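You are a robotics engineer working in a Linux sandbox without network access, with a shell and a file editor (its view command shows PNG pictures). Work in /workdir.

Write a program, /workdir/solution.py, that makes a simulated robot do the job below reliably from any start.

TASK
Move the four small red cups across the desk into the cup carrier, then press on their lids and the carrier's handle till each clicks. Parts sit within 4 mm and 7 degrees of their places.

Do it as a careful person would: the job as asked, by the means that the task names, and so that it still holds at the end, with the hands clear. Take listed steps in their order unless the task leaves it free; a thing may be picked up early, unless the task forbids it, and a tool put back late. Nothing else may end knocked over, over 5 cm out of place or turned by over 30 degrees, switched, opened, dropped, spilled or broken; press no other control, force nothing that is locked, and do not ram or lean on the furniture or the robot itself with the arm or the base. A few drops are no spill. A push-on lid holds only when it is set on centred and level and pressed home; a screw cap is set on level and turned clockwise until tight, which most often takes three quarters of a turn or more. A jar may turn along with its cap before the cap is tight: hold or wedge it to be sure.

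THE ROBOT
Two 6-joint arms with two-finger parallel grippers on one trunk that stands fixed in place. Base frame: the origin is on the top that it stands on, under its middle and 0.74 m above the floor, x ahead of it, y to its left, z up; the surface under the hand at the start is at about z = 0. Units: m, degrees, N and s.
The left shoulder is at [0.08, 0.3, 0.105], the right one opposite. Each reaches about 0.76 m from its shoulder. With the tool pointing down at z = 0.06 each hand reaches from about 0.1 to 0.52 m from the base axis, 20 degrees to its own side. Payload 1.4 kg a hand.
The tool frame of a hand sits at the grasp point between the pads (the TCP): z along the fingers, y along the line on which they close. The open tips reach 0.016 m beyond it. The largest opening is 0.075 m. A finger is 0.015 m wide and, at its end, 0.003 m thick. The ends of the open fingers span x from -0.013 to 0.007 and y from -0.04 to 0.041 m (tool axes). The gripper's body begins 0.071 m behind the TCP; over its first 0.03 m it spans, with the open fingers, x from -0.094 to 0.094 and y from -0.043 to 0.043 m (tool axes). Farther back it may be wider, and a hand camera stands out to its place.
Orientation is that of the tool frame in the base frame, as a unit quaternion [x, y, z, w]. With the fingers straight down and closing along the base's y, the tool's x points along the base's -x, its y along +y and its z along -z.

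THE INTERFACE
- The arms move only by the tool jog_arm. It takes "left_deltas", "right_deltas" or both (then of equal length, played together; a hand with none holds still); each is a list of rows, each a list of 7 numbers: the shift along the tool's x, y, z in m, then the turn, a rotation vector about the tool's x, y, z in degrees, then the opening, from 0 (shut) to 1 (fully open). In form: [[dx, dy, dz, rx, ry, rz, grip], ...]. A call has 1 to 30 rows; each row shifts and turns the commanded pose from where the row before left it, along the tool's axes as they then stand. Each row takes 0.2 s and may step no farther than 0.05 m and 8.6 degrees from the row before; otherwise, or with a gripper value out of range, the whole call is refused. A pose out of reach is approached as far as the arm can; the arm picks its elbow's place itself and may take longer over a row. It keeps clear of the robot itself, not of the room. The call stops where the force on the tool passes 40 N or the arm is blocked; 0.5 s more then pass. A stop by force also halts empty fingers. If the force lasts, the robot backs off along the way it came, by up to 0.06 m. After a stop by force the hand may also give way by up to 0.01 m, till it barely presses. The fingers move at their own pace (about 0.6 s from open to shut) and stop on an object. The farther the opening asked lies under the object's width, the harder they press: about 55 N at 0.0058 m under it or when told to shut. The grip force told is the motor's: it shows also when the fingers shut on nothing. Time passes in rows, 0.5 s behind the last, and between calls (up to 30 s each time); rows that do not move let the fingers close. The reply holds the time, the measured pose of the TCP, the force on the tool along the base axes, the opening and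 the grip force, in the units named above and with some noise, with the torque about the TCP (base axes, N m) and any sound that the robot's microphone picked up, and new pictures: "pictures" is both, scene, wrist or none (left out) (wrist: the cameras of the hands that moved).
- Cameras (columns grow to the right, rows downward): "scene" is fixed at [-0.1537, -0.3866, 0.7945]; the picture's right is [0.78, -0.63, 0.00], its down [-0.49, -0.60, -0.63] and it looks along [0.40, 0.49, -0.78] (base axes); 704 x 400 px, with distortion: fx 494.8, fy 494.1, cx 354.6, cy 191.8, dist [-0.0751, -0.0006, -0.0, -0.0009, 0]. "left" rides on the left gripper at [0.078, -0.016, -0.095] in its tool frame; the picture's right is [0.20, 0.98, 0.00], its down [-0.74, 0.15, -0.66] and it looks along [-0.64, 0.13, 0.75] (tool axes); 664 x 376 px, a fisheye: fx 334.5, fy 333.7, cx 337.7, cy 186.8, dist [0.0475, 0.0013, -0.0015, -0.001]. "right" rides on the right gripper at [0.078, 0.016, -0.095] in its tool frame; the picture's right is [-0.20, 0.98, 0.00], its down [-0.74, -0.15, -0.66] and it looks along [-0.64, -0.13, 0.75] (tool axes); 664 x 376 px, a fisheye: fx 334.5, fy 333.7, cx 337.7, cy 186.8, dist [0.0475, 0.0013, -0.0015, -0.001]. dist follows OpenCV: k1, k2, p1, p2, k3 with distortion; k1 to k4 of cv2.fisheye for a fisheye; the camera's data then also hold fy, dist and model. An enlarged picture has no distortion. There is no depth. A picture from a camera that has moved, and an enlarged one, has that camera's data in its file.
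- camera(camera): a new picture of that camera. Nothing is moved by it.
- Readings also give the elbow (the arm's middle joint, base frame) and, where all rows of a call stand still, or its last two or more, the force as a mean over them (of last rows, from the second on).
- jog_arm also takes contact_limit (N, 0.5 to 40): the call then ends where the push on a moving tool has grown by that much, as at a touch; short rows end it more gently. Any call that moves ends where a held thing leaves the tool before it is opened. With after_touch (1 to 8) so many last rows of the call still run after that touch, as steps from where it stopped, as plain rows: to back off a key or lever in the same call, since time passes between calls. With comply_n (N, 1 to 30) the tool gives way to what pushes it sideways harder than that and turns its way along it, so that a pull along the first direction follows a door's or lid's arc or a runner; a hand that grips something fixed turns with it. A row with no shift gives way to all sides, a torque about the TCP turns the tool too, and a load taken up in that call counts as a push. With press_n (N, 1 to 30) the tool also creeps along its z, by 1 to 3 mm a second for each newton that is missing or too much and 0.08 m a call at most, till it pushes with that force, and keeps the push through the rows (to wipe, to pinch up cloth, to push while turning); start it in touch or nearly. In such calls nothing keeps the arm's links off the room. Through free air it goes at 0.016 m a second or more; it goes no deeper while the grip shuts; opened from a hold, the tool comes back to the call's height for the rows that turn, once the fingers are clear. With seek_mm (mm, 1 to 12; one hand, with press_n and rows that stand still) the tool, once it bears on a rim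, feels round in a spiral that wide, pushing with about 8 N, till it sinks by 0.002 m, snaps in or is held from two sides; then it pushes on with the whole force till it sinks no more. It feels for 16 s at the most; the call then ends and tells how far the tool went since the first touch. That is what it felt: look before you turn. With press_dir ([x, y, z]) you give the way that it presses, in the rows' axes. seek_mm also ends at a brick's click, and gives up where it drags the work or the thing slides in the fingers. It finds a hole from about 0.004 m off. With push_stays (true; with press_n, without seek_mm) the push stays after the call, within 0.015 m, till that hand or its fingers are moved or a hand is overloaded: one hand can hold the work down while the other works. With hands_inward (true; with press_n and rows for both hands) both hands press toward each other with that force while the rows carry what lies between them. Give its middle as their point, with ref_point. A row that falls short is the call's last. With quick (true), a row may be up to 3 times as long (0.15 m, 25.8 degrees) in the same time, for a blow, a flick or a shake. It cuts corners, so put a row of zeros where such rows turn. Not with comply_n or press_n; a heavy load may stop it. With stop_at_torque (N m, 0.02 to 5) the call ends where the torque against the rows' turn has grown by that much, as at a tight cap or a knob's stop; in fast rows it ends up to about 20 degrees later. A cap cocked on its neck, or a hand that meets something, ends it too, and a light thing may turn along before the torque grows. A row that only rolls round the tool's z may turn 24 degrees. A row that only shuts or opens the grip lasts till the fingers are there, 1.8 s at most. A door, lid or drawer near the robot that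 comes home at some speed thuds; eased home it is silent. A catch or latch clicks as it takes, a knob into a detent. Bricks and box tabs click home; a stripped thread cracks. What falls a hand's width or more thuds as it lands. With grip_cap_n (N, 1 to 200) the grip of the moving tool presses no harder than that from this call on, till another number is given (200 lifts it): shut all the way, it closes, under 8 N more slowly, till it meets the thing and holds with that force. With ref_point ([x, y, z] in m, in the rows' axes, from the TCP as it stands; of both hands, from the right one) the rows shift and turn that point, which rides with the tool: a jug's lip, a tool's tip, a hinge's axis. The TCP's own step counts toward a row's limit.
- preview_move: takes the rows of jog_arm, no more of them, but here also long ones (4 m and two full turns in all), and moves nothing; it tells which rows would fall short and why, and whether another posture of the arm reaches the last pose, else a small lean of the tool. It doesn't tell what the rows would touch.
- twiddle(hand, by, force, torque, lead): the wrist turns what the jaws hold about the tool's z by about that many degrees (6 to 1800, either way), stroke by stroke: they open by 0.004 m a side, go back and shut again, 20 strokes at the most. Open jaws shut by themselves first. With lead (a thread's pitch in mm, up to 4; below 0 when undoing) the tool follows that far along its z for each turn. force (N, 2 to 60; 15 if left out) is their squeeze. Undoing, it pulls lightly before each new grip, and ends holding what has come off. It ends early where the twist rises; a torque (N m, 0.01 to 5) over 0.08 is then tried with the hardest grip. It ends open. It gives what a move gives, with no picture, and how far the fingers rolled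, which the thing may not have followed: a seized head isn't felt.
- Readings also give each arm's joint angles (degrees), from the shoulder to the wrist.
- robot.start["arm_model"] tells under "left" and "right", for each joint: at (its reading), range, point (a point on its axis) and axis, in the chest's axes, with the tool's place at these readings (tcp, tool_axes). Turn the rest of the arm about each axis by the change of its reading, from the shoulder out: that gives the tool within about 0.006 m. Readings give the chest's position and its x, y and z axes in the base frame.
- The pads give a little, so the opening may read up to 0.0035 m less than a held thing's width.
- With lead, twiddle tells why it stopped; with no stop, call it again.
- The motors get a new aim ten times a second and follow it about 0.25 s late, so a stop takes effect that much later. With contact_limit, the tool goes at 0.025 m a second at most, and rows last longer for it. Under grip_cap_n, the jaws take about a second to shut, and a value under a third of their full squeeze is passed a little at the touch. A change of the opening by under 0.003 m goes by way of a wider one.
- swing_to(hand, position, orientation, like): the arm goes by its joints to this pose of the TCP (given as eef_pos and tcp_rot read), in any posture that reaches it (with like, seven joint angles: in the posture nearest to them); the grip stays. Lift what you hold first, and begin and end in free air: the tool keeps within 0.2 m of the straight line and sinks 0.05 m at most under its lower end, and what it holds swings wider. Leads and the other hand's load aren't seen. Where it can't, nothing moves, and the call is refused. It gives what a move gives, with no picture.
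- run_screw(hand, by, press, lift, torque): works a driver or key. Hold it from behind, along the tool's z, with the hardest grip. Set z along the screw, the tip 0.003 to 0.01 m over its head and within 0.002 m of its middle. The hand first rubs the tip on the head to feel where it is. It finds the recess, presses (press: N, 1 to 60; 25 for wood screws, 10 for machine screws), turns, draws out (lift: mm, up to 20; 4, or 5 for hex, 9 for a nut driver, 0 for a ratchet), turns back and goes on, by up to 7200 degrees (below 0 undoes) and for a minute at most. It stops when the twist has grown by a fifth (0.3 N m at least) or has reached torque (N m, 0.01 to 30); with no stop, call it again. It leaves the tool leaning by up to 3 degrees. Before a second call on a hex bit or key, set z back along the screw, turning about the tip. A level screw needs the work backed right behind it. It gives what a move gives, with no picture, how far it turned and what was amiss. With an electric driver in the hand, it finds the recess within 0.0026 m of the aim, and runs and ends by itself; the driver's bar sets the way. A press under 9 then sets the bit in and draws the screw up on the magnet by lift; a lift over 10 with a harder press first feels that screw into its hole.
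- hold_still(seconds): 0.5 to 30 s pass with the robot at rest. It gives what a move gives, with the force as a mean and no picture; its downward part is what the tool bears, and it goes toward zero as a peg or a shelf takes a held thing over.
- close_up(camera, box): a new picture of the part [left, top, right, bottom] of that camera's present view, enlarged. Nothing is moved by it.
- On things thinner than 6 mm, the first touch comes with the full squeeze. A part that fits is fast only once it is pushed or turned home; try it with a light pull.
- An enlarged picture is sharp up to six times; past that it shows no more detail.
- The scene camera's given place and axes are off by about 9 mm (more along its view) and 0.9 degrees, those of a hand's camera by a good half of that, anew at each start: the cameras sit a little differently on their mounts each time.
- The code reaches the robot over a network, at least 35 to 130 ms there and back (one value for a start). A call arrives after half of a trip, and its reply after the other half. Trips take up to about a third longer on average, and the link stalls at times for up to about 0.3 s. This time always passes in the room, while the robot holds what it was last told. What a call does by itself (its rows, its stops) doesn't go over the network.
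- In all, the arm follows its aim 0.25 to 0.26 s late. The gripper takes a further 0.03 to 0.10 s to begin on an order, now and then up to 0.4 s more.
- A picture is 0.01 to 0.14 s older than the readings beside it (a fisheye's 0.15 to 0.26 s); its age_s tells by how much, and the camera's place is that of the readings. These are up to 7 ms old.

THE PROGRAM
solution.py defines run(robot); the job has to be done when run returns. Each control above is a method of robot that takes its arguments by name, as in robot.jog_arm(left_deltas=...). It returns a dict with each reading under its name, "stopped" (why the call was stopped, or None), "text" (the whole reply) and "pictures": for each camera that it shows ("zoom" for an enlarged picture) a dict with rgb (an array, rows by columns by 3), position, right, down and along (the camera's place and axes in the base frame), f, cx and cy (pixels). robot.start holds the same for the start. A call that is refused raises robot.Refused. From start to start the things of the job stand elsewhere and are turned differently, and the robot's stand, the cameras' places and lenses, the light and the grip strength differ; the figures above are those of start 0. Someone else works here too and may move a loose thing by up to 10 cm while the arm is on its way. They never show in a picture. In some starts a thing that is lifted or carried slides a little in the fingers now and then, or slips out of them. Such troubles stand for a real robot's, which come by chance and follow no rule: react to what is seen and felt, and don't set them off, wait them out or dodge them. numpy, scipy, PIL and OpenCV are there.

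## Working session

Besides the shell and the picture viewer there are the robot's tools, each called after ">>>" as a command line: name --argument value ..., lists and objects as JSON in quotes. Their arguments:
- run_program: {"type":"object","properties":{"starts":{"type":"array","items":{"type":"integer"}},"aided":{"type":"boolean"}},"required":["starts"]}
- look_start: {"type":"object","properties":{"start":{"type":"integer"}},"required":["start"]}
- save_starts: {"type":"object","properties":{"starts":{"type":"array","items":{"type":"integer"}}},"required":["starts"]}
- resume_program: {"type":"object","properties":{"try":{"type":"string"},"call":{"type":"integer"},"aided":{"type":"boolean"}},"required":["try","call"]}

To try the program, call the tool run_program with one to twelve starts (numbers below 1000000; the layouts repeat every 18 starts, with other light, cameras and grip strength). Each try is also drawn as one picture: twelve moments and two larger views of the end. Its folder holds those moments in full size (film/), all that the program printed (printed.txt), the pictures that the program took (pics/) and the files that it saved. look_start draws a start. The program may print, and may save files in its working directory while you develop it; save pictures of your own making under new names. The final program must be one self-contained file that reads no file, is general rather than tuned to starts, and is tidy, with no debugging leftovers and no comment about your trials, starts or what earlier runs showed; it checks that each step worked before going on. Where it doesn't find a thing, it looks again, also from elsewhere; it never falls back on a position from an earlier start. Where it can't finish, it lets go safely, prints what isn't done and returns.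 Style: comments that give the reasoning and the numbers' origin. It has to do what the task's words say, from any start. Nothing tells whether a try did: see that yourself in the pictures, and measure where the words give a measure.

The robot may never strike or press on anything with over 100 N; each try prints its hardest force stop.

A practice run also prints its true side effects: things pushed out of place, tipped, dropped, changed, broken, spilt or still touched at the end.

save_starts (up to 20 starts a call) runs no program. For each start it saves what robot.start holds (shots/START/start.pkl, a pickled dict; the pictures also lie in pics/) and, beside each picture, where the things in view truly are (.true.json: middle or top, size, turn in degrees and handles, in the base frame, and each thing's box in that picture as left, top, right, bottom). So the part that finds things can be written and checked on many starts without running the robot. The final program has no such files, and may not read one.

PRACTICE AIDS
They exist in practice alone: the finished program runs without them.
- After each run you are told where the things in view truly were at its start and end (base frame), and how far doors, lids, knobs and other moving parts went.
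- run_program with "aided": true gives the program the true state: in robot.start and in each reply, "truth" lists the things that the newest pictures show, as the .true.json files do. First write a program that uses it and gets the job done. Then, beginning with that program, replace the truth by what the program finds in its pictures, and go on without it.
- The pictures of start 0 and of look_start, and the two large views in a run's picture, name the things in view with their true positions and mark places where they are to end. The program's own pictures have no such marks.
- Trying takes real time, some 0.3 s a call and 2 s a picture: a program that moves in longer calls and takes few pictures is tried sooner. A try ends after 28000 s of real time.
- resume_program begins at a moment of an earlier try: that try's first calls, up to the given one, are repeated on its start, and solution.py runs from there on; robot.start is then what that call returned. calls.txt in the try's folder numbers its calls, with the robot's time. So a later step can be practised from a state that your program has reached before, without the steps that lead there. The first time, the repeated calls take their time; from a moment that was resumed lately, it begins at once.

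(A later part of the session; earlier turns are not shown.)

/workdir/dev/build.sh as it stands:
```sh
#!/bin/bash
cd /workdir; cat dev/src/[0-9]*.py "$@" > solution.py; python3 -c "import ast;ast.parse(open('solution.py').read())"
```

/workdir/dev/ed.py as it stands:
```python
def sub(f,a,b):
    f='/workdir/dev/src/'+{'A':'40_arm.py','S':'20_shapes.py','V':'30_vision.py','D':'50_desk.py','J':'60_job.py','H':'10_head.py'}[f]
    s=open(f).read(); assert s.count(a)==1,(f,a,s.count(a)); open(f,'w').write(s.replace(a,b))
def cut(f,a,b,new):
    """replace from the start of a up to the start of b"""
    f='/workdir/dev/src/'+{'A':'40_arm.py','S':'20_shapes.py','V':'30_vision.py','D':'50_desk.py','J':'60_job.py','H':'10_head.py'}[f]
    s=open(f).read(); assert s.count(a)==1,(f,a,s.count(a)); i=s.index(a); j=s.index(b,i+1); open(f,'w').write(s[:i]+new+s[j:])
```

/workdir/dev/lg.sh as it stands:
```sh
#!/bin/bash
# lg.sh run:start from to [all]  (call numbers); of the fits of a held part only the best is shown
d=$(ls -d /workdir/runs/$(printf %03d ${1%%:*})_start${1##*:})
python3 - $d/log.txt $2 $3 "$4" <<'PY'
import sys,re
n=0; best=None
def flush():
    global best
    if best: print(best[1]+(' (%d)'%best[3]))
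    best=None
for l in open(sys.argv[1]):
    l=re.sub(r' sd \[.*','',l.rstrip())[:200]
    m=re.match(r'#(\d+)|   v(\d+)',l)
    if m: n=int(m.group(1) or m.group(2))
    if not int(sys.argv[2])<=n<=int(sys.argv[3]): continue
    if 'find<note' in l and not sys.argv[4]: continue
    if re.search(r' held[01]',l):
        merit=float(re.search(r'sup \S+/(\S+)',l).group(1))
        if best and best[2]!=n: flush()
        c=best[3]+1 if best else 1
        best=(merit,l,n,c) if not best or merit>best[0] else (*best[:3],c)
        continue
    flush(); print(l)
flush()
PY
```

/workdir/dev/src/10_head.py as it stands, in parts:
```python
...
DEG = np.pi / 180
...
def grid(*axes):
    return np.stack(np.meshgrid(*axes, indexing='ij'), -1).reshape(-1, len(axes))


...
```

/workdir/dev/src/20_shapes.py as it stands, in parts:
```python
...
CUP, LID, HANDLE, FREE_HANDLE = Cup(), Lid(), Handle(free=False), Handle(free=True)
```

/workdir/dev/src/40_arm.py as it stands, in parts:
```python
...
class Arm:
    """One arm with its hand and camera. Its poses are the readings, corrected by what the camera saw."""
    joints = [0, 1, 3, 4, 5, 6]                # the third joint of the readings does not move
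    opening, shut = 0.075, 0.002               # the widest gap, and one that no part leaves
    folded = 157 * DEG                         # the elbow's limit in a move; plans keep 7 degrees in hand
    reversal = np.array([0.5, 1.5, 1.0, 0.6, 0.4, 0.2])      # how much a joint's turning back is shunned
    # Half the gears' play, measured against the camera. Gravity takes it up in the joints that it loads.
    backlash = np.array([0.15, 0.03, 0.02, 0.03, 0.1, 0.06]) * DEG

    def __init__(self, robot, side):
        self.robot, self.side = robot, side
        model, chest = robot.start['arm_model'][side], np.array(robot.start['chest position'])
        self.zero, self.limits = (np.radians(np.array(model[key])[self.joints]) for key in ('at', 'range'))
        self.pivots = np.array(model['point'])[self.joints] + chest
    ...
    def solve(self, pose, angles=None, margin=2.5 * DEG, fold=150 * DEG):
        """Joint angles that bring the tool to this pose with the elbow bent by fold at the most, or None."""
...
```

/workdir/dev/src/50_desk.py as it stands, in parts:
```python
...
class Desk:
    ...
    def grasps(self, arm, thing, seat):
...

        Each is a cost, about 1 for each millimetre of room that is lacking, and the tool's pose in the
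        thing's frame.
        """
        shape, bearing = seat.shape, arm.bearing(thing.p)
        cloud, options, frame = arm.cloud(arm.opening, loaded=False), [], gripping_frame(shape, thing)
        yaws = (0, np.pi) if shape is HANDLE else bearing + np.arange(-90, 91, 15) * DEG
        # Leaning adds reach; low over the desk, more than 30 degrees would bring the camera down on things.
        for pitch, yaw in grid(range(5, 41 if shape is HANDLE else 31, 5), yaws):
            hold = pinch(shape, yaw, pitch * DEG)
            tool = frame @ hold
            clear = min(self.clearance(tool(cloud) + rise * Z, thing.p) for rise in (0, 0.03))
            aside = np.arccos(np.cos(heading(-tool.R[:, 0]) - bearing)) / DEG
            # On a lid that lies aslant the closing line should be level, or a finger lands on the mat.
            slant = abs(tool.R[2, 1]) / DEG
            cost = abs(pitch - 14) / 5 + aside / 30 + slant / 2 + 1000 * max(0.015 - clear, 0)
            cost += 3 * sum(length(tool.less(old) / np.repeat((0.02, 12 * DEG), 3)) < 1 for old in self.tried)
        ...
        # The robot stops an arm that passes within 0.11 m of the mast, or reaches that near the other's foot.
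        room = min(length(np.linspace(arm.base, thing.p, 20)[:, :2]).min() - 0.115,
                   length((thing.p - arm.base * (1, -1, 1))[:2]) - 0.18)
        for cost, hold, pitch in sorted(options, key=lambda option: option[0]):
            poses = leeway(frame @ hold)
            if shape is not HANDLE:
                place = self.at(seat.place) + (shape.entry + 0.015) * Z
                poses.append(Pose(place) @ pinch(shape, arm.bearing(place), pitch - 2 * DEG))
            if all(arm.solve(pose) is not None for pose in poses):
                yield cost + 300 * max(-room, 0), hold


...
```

>>> resume_program --try "030_start198" --call 173

```text
start 198: the program ran to its end; ended at 312 s after 150 calls; force stops 0; side effects: none; picture: runs/031_start198/film.png
truly, at the start (base frame, m): small red cup middle [0.364, 0.329, 0.048], turned -179.0 degrees; small red cup middle [0.433, 0.228, 0.048], turned -141.0 degrees; small red cup middle [0.24, 0.342, 0.048], turned 104.0 degrees; small red cup middle [0.184, 0.234, 0.048], turned -112.0 degrees; small black lid middle [0.421, -0.169, 0.018], turned -93.0 degrees; small black lid middle [0.342, -0.135, 0.018], turned -178.0 degrees; small black lid middle [0.225, -0.103, 0.018], turned -90.0 degrees; small black lid middle [0.14, -0.166, 0.014], turned -106.0 degrees; carrier handle middle [0.415, 0.045, 0.071], turned -90.0 degrees; display module middle [0.38, -0.305, 0.022], turned -90.0 degrees; encoder knob middle [0.38, -0.38, 0.028], turned -90.0 degrees; driver module middle [0.31, -0.281, 0.024], turned -90.0 degrees; driver module middle [0.31, -0.334, 0.024], turned -90.0 degrees; driver module middle [0.31, -0.387, 0.024], turned -90.0 degrees; plug-in relay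 middle [0.24, -0.3, 0.033], turned -90.0 degrees; plug-in relay middle [0.24, -0.375, 0.033], turned -90.0 degrees
truly, at the end (base frame, m): small red cup middle [0.318, 0.088, 0.051], turned 135.0 degrees; small red cup middle [0.232, 0.089, 0.051], turned 179.0 degrees; small red cup middle [0.318, 0.001, 0.051], turned 27.0 degrees; small red cup middle [0.232, 0.002, 0.051], turned -176.0 degrees; small black lid middle [0.232, 0.002, 0.092], turned -52.0 degrees; small black lid middle [0.342, -0.135, 0.018], turned -178.0 degrees; small black lid middle [0.225, -0.103, 0.018], turned -90.0 degrees; small black lid middle [0.14, -0.166, 0.014], turned -106.0 degrees; carrier handle middle [0.415, 0.045, 0.071], turned -90.0 degrees; plug-in relay middle [0.24, -0.3, 0.033], turned -90.0 degrees; driver module middle [0.31, -0.281, 0.024], turned -90.0 degrees; plug-in relay middle [0.24, -0.375, 0.033], turned -90.0 degrees; driver module middle [0.31, -0.334, 0.024], turned -90.0 degrees; cup carrier middle [0.275, 0.045, 0.029], turned -90.0 degrees; display module middle [0.38, -0.305, 0.022], turned -90.0 degrees; driver module middle [0.31, -0.387, 0.024], turned -90.0 degrees
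```

```bash
cd /workdir/dev; cat ../runs/031_start198/log.txt; cp good_030_debug.py ../solution.py
```

```text
P [ 0.142 -0.168  0.016] r 0.15532321140125835 bearing 58.26441680322881
-15 -105:2b 14 149/ 53  -90: ok   145/ 54  -75: ok   141/ 55  -60: ok   137/ 57  -45: ok   134/ 58  -30: ok   132/ 59  -15: ok   130/ 60    0: ok   130/ 60   15: ok   130/ 60   30: ok   132/ 59   45: ok   134/ 58   60:2b 11 137/ 57   75:2b 20 141/ 55   90:2b 40 145/ 54  105:2b 41 149/ 53
 -8 -105:2b 16 149/ 54  -90: ok   146/ 54  -75: ok   143/ 54  -60: ok   140/ 54  -45: ok   138/ 55  -30: ok   136/ 55  -15: ok   135/ 55    0: ok   134/ 56   15:2b  5 135/ 55   30: ok   136/ 55   45: ok   138/ 55   60:2b 15 140/ 54   75:2b 19 143/ 54   90:2b 36 146/ 54  105:2b 37 149/ 54
  0 -105:2b 18 148/ 55  -90:2b  4 147/ 54  -75: ok   145/ 53  -60: ok   143/ 52  -45: ok   142/ 51  -30: ok   141/ 51  -15: ok   140/ 51    0:2b 41 140/ 51   15:2b 46 140/ 51   30:2b 25 141/ 51   45: ok   142/ 51   60:2b 18 143/ 52   75:2b 16 145/ 53   90:2b 31 147/ 54  105:2b 32 148/ 55
  8 -105:2b 19 147/ 57  -90:2b 12 147/ 55  -75: ok   146/ 52  -60: ok   146/ 50  -45: ok   146/ 49  -30: ok   145/ 47  -15:2b  9 145/ 47    0:2b 65 145/ 46   15:2b 66 145/ 47   30:2b 48 145/ 47   45:2b 11 146/ 49   60:2b 20 146/ 50   75:2b 15 146/ 52   90:2b 27 147/ 55  105:2b 27 147/ 57
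 16 -105:2b 21 145/ 60  -90:2b 19 146/ 56  -75:2b  4 147/ 53  -60: ok   148/ 50  -45: ok   149/ 47  -30: ok   150/ 45  -15:2b 39 150/ 43    0:2b 83 151/ 43   15:1b  4 150/ 43   30:2b 62 150/ 45   45:2b 17 149/ 47   60:2b 23 148/ 50   75:2b 14 147/ 53   90:2b 22 146/ 56  105:2b 21 145/ 60
P [ 0.12  -0.19   0.012] r 0.12524416154056842 bearing 61.53193062274682
-15 -105:1b  3 154/ 56  -90:2b 66 150/ 56  -75:2b 63 146/ 56  -60: ok   143/ 57  -45: ok   141/ 57  -30: ok   139/ 58  -15: ok   137/ 58    0:2b 37 137/ 59   15:2b 63 137/ 58   30:2b 65 139/ 58   45:2b 65 141/ 57   60:2b 65 143/ 57   75:2b 65 146/ 56   90:2b 65 150/ 56  105:1b  2 154/ 56
 -8 -105:1b  2 154/ 57  -90:2b 70 151/ 56  -75:2b 65 148/ 55  -60: ok   146/ 55  -45: ok   144/ 55  -30: ok   142/ 55  -15:2b 14 141/ 55    0:2b 56 141/ 55   15:2b 62 141/ 55   30:2b 65 142/ 55   45:2b 65 144/ 55   60:2b 65 146/ 55   75:2b 65 148/ 55   90:2b 65 151/ 56  105:2b 81 154/ 57
  0 -105:2b 81 153/ 58  -90:2b 74 152/ 56  -75:2b 74 150/ 55  -60:2b 46 149/ 54  -45: ok   148/ 53  -30: ok   147/ 52  -15:2b 38 146/ 52    0:2b 74 146/ 52   15:2b 75 146/ 52   30:2b 69 147/ 52   45:2b 64 148/ 53   60:2b 64 149/ 54   75:2b 71 150/ 55   90:2b 71 152/ 56  105:2b 81 153/ 58
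  8 -105:2b 80 152/ 60  -90:2b 76 152/ 58  -75:2b 79 152/ 55  -60:2b 65 151/ 53  -45: ok   151/ 51  -30: ok   151/ 50  -15:2b 53 151/ 49    0:1b  8 151/ 49   15:1b  8 151/ 49   30:2b 80 151/ 50   45:2b 65 151/ 51   60:2b 66 151/ 53   75:2b 77 152/ 55   90:2b 74 152/ 58  105:2b 80 152/ 60
 16 -105:2b 76 151/ 63  -90:2b 76 152/ 60  -75:2b 81 152/ 57  -60:2b 74 153/ 54  -45:2b 39 154/ 51  -30:2b 21 155/ 49  -15:2b 65 155/ 48    0:1b 19 155/ 47   15:1b 19 155/ 48   30:1b 13 155/ 49   45:2b 65 154/ 51   60:2b 76 153/ 54   75:2b 81 152/ 57   90:2b 76 152/ 60  105:2b 77 151/ 63
```

```bash
cd /workdir/dev; python3 - <<'E'
from ed import *
sub('A','''    folded = 157 * DEG                         # the elbow's limit in a move; plans keep 7 degrees in hand
''','''    folded = 159 * DEG                         # the elbow's limit in a move; plans keep some degrees in hand
''')
sub('D','''grid(range(5, 41 if shape is HANDLE else 31, 5), yaws)''','''grid(range(0, 41 if shape is HANDLE else 31, 5), yaws)''')
sub('D','''            if all(arm.solve(pose) is not None for pose in poses):''','''            if all(arm.solve(pose, fold=arm.folded - 4 * DEG) is not None for pose in poses):''')
E
python3 t30.py; ./lg.sh 30:208 196 215 | cut -c1-200 | head -5;  grep -n -B22 -A25 '!!' ../runs/030_start208/log.txt | cut -c1-220
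```

```text
0 0 15s lid r [ 142. -166.] c2.3 n54 as-62 p15 | handle l [415.  45.] c2.0 n7 as-55 p15
1 0 17s cup l [315. 256.] c1.7 n91 as-46 p15 | handle l [465.  95.] c3.3 n5 as-64 p20
2 0 17s lid l [123.  27.] c4.8 n78 as30 p5 | handle l [465.  95.] c3.3 n5 as-64 p20
3 0 15s lid l [ 385. -144.] c2.2 n6 as-0 p25 | handle l [465.  95.] c3.3 n5 as-64 p20
4 0 17s handle l [465.  95.] c3.3 n5 as-64 p20
5 0 15s lid r [ 422. -202.] c2.2 n91 as60 p15 | lid l [ 197. -192.] c2.8 n25 as-0 p20 | handle l [415.  45.] c2.0 n7 as-55 p15
6 0 17s lid l [ 385. -144.] c2.2 n6 as0 p25 | handle l [465.  95.] c3.3 n5 as-64 p20
7 0 17s cup l [488. 198.] c1.7 n55 as45 p15 | handle l [465.  95.] c3.3 n5 as-64 p20
8 0 15s lid l [ 261. -210.] c2.2 n8 as0 p25 | lid l [ 340. -100.] c4.2 n42 as30 p15 | lid l [439. -38.] c10.7 n25 as-15 p25 | handle l [415.  45.] c2.0 n7 as-55 p15
9 0 17s lid r [ 121. -119.] c1.7 n34 as-15 p20 | handle l [465.  95.] c3.3 n5 as-64 p20
10 0 17s lid r [ 418. -202.] c2.0 n91 as45 p15 | lid l [ 340. -100.] c4.2 n42 as30 p15 | handle l [415.  45.] c2.0 n7 as-55 p15
11 0 17s lid r [ 492. -196.] c2.2 n65 as-60 p15 | lid r [ 189. -192.] c2.1 n22 as-31 p15 | handle l [465.  45.] c4.1 n4 as-58 p25
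12 0 16s lid r [ 390. -100.] c3.2 n65 as61 p20 | lid l [ 193. -127.] c2.9 n78 as76 p15 | lid l [ 300. -171.] c2.2 n14 as0 p25 | handle l [465.  45.] c4.1 n4 as-58 p25
13 0 15s lid l [ 312. -198.] c3.2 n5 as0 p30 | lid l [ 340. -100.] c4.3 n42 as30 p15 | handle l [415.  45.] c2.0 n7 as-55 p15
14 0 15s handle l [465.  95.] c3.3 n5 as-64 p20
15 0 19s lid l [194. -23.] c3.5 n78 as77 p15 | lid l [ 413. -104.] c2.2 n12 as0 p25 | handle l [465. 145.] c2.5 n6 as-70 p15
16 0 25s lid l [ 22. 125.] c7.8 n76 as91 p15 | handle l [411. 245.] c2.9 n14 as-82 p15
17 0 18s lid l [ 338. -145.] c1.2 n19 as0 p20 | handle l [465.  95.] c3.3 n5 as-64 p20
#196 340.2 l nudge<settle n4 [318.1,89.8,111.0] F [5.3,-4.8,2.0] gap 60.6 27N  e 1.5 1.7 went [0.0,0.1,0.9,-0.6,-0.0,0.1]
   v197 track<align carrier [273.7,43.5,12.1] d [-0.0,-0.0,0.3] tilt [-0.6,0.3] yaw 89.6 sup 0.79/0.46 seen 0.50
#198 341.9 l move<press n4 [319.6,90.5,105.1] F [2.3,-3.3,2.2] gap 60.6 28N  err [0.8,-0.1,3.1] rot [-0.1,-0.9,-0.2] off [-0.2,-1.0,3.1]
#199 343.2 l move<press n3 [318.6,90.1,101.3] F [-1.2,-0.6,8.3] gap 60.6 27N  heard: snap err [-0.1,-0.4,7.6] rot [-0.3,-0.7,-0.1] off [-0.5,-0.1,-0.3]
#200 344.2 l move<press n2 [318.8,90.1,101.7] F [1.5,-3.0,5.8] gap 60.6 28N  err [0.1,-0.1,0.1] rot [-0.1,-0.0,-0.0] off [-0.7,-0.2,-0.3]
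373-#244 407.1 l move<take n5 [221.2,-198.3,61.1] F [-2.6,9.7,-3.1] gap 61.0 28N  err [1.5,-1.6,-3.6] rot [0.0,-0.1,0.0]
374-   v245 inspect<take held1.000 [212.3,-202.2,45.2] d [0.5,0.8,2.6] tilt [-0.8,0.1] yaw -73.3 sup 0.90/0.67 seen 0.76 sd [0.3,0.1,0.4]
375-#246 411.3 l move<go n16 [322.6,2.7,139.3] F [5.2,-5.7,2.7] gap 61.0 28N  err [3.7,-2.0,1.4] rot [-0.1,-0.1,0.0] off [-1.8,-3.4,37.5]
376-   v247 inspect<align held1.000 [317.8,-1.8,121.8] d [-0.0,-0.1,-0.1] tilt [0.1,1.0] yaw -49.8 sup 0.95/0.73 seen 0.76 sd [0.3,0.1,0.4]
377-   v247 track<align carrier [271.4,42.6,13.9] d [-0.5,-1.5,1.6] tilt [-0.4,0.8] yaw 89.3 sup 0.78/0.49 seen 0.29 sd [0.2,0.2,0.2]
378-#248 413.2 l move<settle n4 [317.8,6.3,120.2] F [4.8,-7.1,3.2] gap 61.0 28N  err [-0.6,2.3,0.2] rot [0.5,0.3,0.3] off [2.4,0.7,16.2]
379-#249 414.7 l nudge<settle n4 [318.1,4.1,120.4] F [4.4,-5.3,3.1] gap 61.0 29N  e 1.8 1.9 went [0.0,-0.2,0.4,-0.8,-0.3,0.0]
380-   v250 track<align carrier [272.5,42.1,14.1] d [1.1,-0.4,0.2] tilt [-0.2,0.6] yaw 89.4 sup 0.74/0.50 seen 0.36 sd [0.2,0.2,0.1]
381-#251 416.4 l nudge<settle n4 [318.0,4.6,115.2] F [5.2,-6.9,2.1] gap 61.0 29N  e 1.9 2.5 went [-0.2,-0.0,1.1,-1.1,-0.1,-0.2]
382-#252 417.8 l nudge<settle n4 [318.0,4.5,115.2] F [1.8,-3.0,-0.2] gap 61.0 28N  e 2.0 2.1 went [0.0,0.0,-0.0,0.0,0.0,0.2]
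383-#253 419.2 l nudge<settle n4 [318.0,3.4,115.5] F [2.9,-4.4,1.1] gap 61.0 28N  e 2.0 2.1 went [-0.0,-0.1,0.1,-0.3,-0.3,-0.0]
384-#254 420.7 l nudge<settle n4 [319.4,2.1,115.9] F [4.5,-4.9,1.7] gap 61.0 28N  e 1.4 1.5 went [-0.0,0.1,-0.1,-0.3,0.1,0.1]
385-   v255 track<align carrier [272.4,42.6,14.5] d [-0.1,0.4,0.4] tilt [-0.2,0.6] yaw 89.5 sup 0.71/0.48 seen 0.36 sd [0.2,0.2,0.1]
386-#256 422.4 l nudge<settle n4 [321.7,4.4,114.8] F [3.9,-4.8,1.7] gap 61.0 27N  e 2.4 2.5 went [-0.5,0.1,0.1,-0.2,-0.0,-0.2]
387-#257 423.8 l nudge<settle n4 [319.5,3.4,114.4] F [6.8,-6.5,3.1] gap 61.0 28N  e 3.2 3.4 went [0.3,-0.1,0.2,-0.0,-0.1,-0.0]
388-#258 425.2 l nudge<settle n4 [318.2,2.4,114.5] F [5.1,-5.2,1.8] gap 61.0 28N  e 2.5 2.7 went [0.2,0.1,-0.1,0.2,0.0,0.1]
389-   v259 track<align carrier [272.5,41.9,14.7] d [0.1,-0.7,0.2] tilt [-0.2,0.6] yaw 89.4 sup 0.78/0.54 seen 0.34 sd [0.1,0.1,0.1]
390-#260 427.1 l move<press n5 [317.9,-0.5,109.2] F [0.9,1.0,3.5] gap 61.0 28N  err [0.1,-2.6,4.9] rot [-0.8,-0.0,-0.4] off [-3.0,-0.0,4.9]
391-#261 428.3 l move<press n3 [318.9,-1.4,107.3] F [1.7,-1.1,7.4] gap 61.0 29N  err [1.1,-3.5,10.8] rot [-0.8,-0.6,-0.6] off [-3.9,-1.2,2.9]
392-#262 429.7 l move<press n4 [321.2,-0.3,105.5] F [-0.2,-2.5,10.3] gap 61.0 28N  err [2.2,-3.7,16.8] rot [-1.5,-1.6,-0.7] off [-4.3,-2.5,1.0]
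393-#263 431.3 l move<press n5 [320.5,-0.8,104.8] F [-0.1,-0.1,14.6] gap 61.0 28N  err [2.0,-3.8,26.2] rot [-2.2,-2.2,-0.4] off [-4.6,-2.5,0.5]
394-#264 432.3 l move<press n2 [320.5,-0.9,106.3] F [0.3,-0.7,4.0] gap 61.0 28N  err [0.0,-0.1,1.5] rot [-0.2,-0.2,-0.1] off [-4.8,-2.5,2.0]
395:!! the lid did not go home put<work
396-#265 433.7 l recover<persist n4 [320.5,-1.0,106.4] F [0.3,-0.9,3.2] gap 61.0 29N 
397-#266 435.5 l move<recover n6 [321.2,-0.3,141.5] F [-1.6,-0.5,-4.2] gap 61.0 28N  err [0.4,0.7,1.1] rot [-0.6,-0.5,0.1] off [-4.7,-2.6,37.2]
398-   v267 track<recover carrier [271.3,42.4,15.0] d [-1.2,0.5,0.3] tilt [-0.3,0.5] yaw 89.3 sup 0.78/0.56 seen 0.28 sd [0.2,0.2,0.2]
399-#268 437.1 l move<go n3 [318.7,2.3,139.9] F [-5.1,5.1,-4.2] gap 61.0 28N  err [0.6,-1.6,-1.1] rot [0.1,0.3,-0.5] off [-1.7,-0.2,34.9]
400-   v269 inspect<align held1.000 [313.4,-1.6,123.1] d [-0.3,0.5,0.1] tilt [8.6,6.6] yaw -50.1 sup 0.93/0.71 seen 0.76 sd [0.3,0.1,0.5]
401-   v269 track<align carrier [271.0,42.8,14.5] d [-0.3,0.4,-0.5] tilt [-0.3,0.5] yaw 89.1 sup 0.78/0.56 seen 0.31 sd [0.2,0.2,0.2]
402-#270 439.2 l move<settle n5 [314.7,7.1,119.5] F [4.0,-5.6,2.6] gap 61.0 28N  err [-0.9,1.0,0.5] rot [0.6,0.4,0.2] off [1.2,1.0,16.4]
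403-   v271 track<align carrier [274.7,39.6,14.9] d [3.6,-3.3,0.4] tilt [-0.6,0.4] yaw 89.6 sup 0.67/0.47 seen 0.42 sd [0.1,0.1,0.1]
404-#272 440.8 l move<settle n3 [319.9,5.8,114.1] F [-1.6,-0.5,2.6] gap 61.0 28N  err [0.5,1.8,-0.1] rot [0.1,-0.0,0.1] off [1.9,-0.5,10.9]
405-#273 442.1 l nudge<settle n4 [319.4,5.0,113.4] F [-2.7,0.3,1.9] gap 61.0 28N  e 2.4 2.4 went [-0.1,0.1,-0.0,-0.0,-0.5,-0.3]
406-   v274 track<align carrier [272.6,40.5,14.3] d [-2.1,1.0,-0.6] tilt [-0.5,0.9] yaw 89.1 sup 0.68/0.34 seen 0.37 sd [0.2,0.2,0.1]
407-#275 444.2 l move<press n5 [318.0,2.4,107.4] F [-0.4,0.7,5.0] gap 61.0 28N  err [1.4,-0.9,5.2] rot [-0.4,-0.2,-0.2] off [-1.1,-1.4,5.3]
408-#276 445.4 l move<press n3 [318.3,1.1,104.7] F [0.1,1.2,8.3] gap 61.0 28N  err [2.0,-2.0,10.2] rot [-0.9,-0.6,-0.0] off [-2.4,-2.1,2.3]
409-#277 446.8 l move<press n4 [318.2,1.1,103.0] F [0.8,-0.2,10.5] gap 61.0 29N  err [1.9,-2.1,16.5] rot [-1.4,-1.1,0.0] off [-2.7,-2.0,0.7]
410-#278 448.4 l move<press n5 [319.1,-0.4,102.6] F [-2.4,3.9,14.7] gap 61.0 28N  heard: snap err [2.9,-3.5,26.1] rot [-2.2,-1.9,0.0] off [-4.4,-3.2,0.5]
411-#279 449.4 l move<press n2 [319.7,-0.3,103.7] F [-1.8,3.6,3.9] gap 61.0 28N  err [0.1,-0.1,0.9] rot [-0.1,-0.1,0.0] off [-4.6,-3.3,1.5]
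412-#280 451.2 l fingers<let_go n3 [320.2,0.1,104.1] F [0.6,-1.0,-0.1] gap 75.0 0N 
413-#281 452.8 l move<let_go n5 [320.2,-2.6,138.5] F [0.8,-0.1,-3.9] gap 75.0 0N  err [0.8,-1.7,-1.5] rot [-0.2,-0.2,-0.1]
414-   v282 track<put carrier [273.6,41.1,15.5] d [1.1,0.6,1.1] tilt [-0.5,0.6] yaw 89.3 sup 0.87/0.69 seen 0.32 sd [0.2,0.1,0.1]
415-   v282 sits<put lid [317.0,-1.9,88.9] d [-0.0,0.0,0.1] tilt [-0.5,0.6] yaw 89.3 sup 0.91/0.74 seen 1.00 sd [0.3,0.2,0.2]
416-#283 457.0 l move<go n13 [372.2,82.5,189.8] F [-6.5,4.6,-4.8] gap 75.0 0N  err [0.2,0.7,4.0] rot [-0.2,-0.5,-0.4]
417-   v284 find<note handle [413.3,43.6,12.1] d [-0.8,-2.0,2.6] tilt [-0.2,-0.1] yaw 89.8 sup 0.94/0.62 seen 1.00 sd [0.5,0.4,0.7]
418-   v284 find<note handle [413.3,43.6,12.1] d [-2.7,-0.4,2.1] tilt [-0.3,-0.1] yaw 89.8 sup 0.94/0.63 seen 1.00 sd [0.5,0.4,0.7]
419-#285 preview_move every row is in reach
420-#286 463.4 l move<go n18 [420.8,49.6,169.3] F [-0.4,-0.8,1.1] gap 75.0 0N  err [3.7,-0.7,-1.7] rot [-3.2,-4.9,-0.1]
```

```bash
cd /workdir/dev; ./build.sh dev/debug.py
```

```text
(no output)
```

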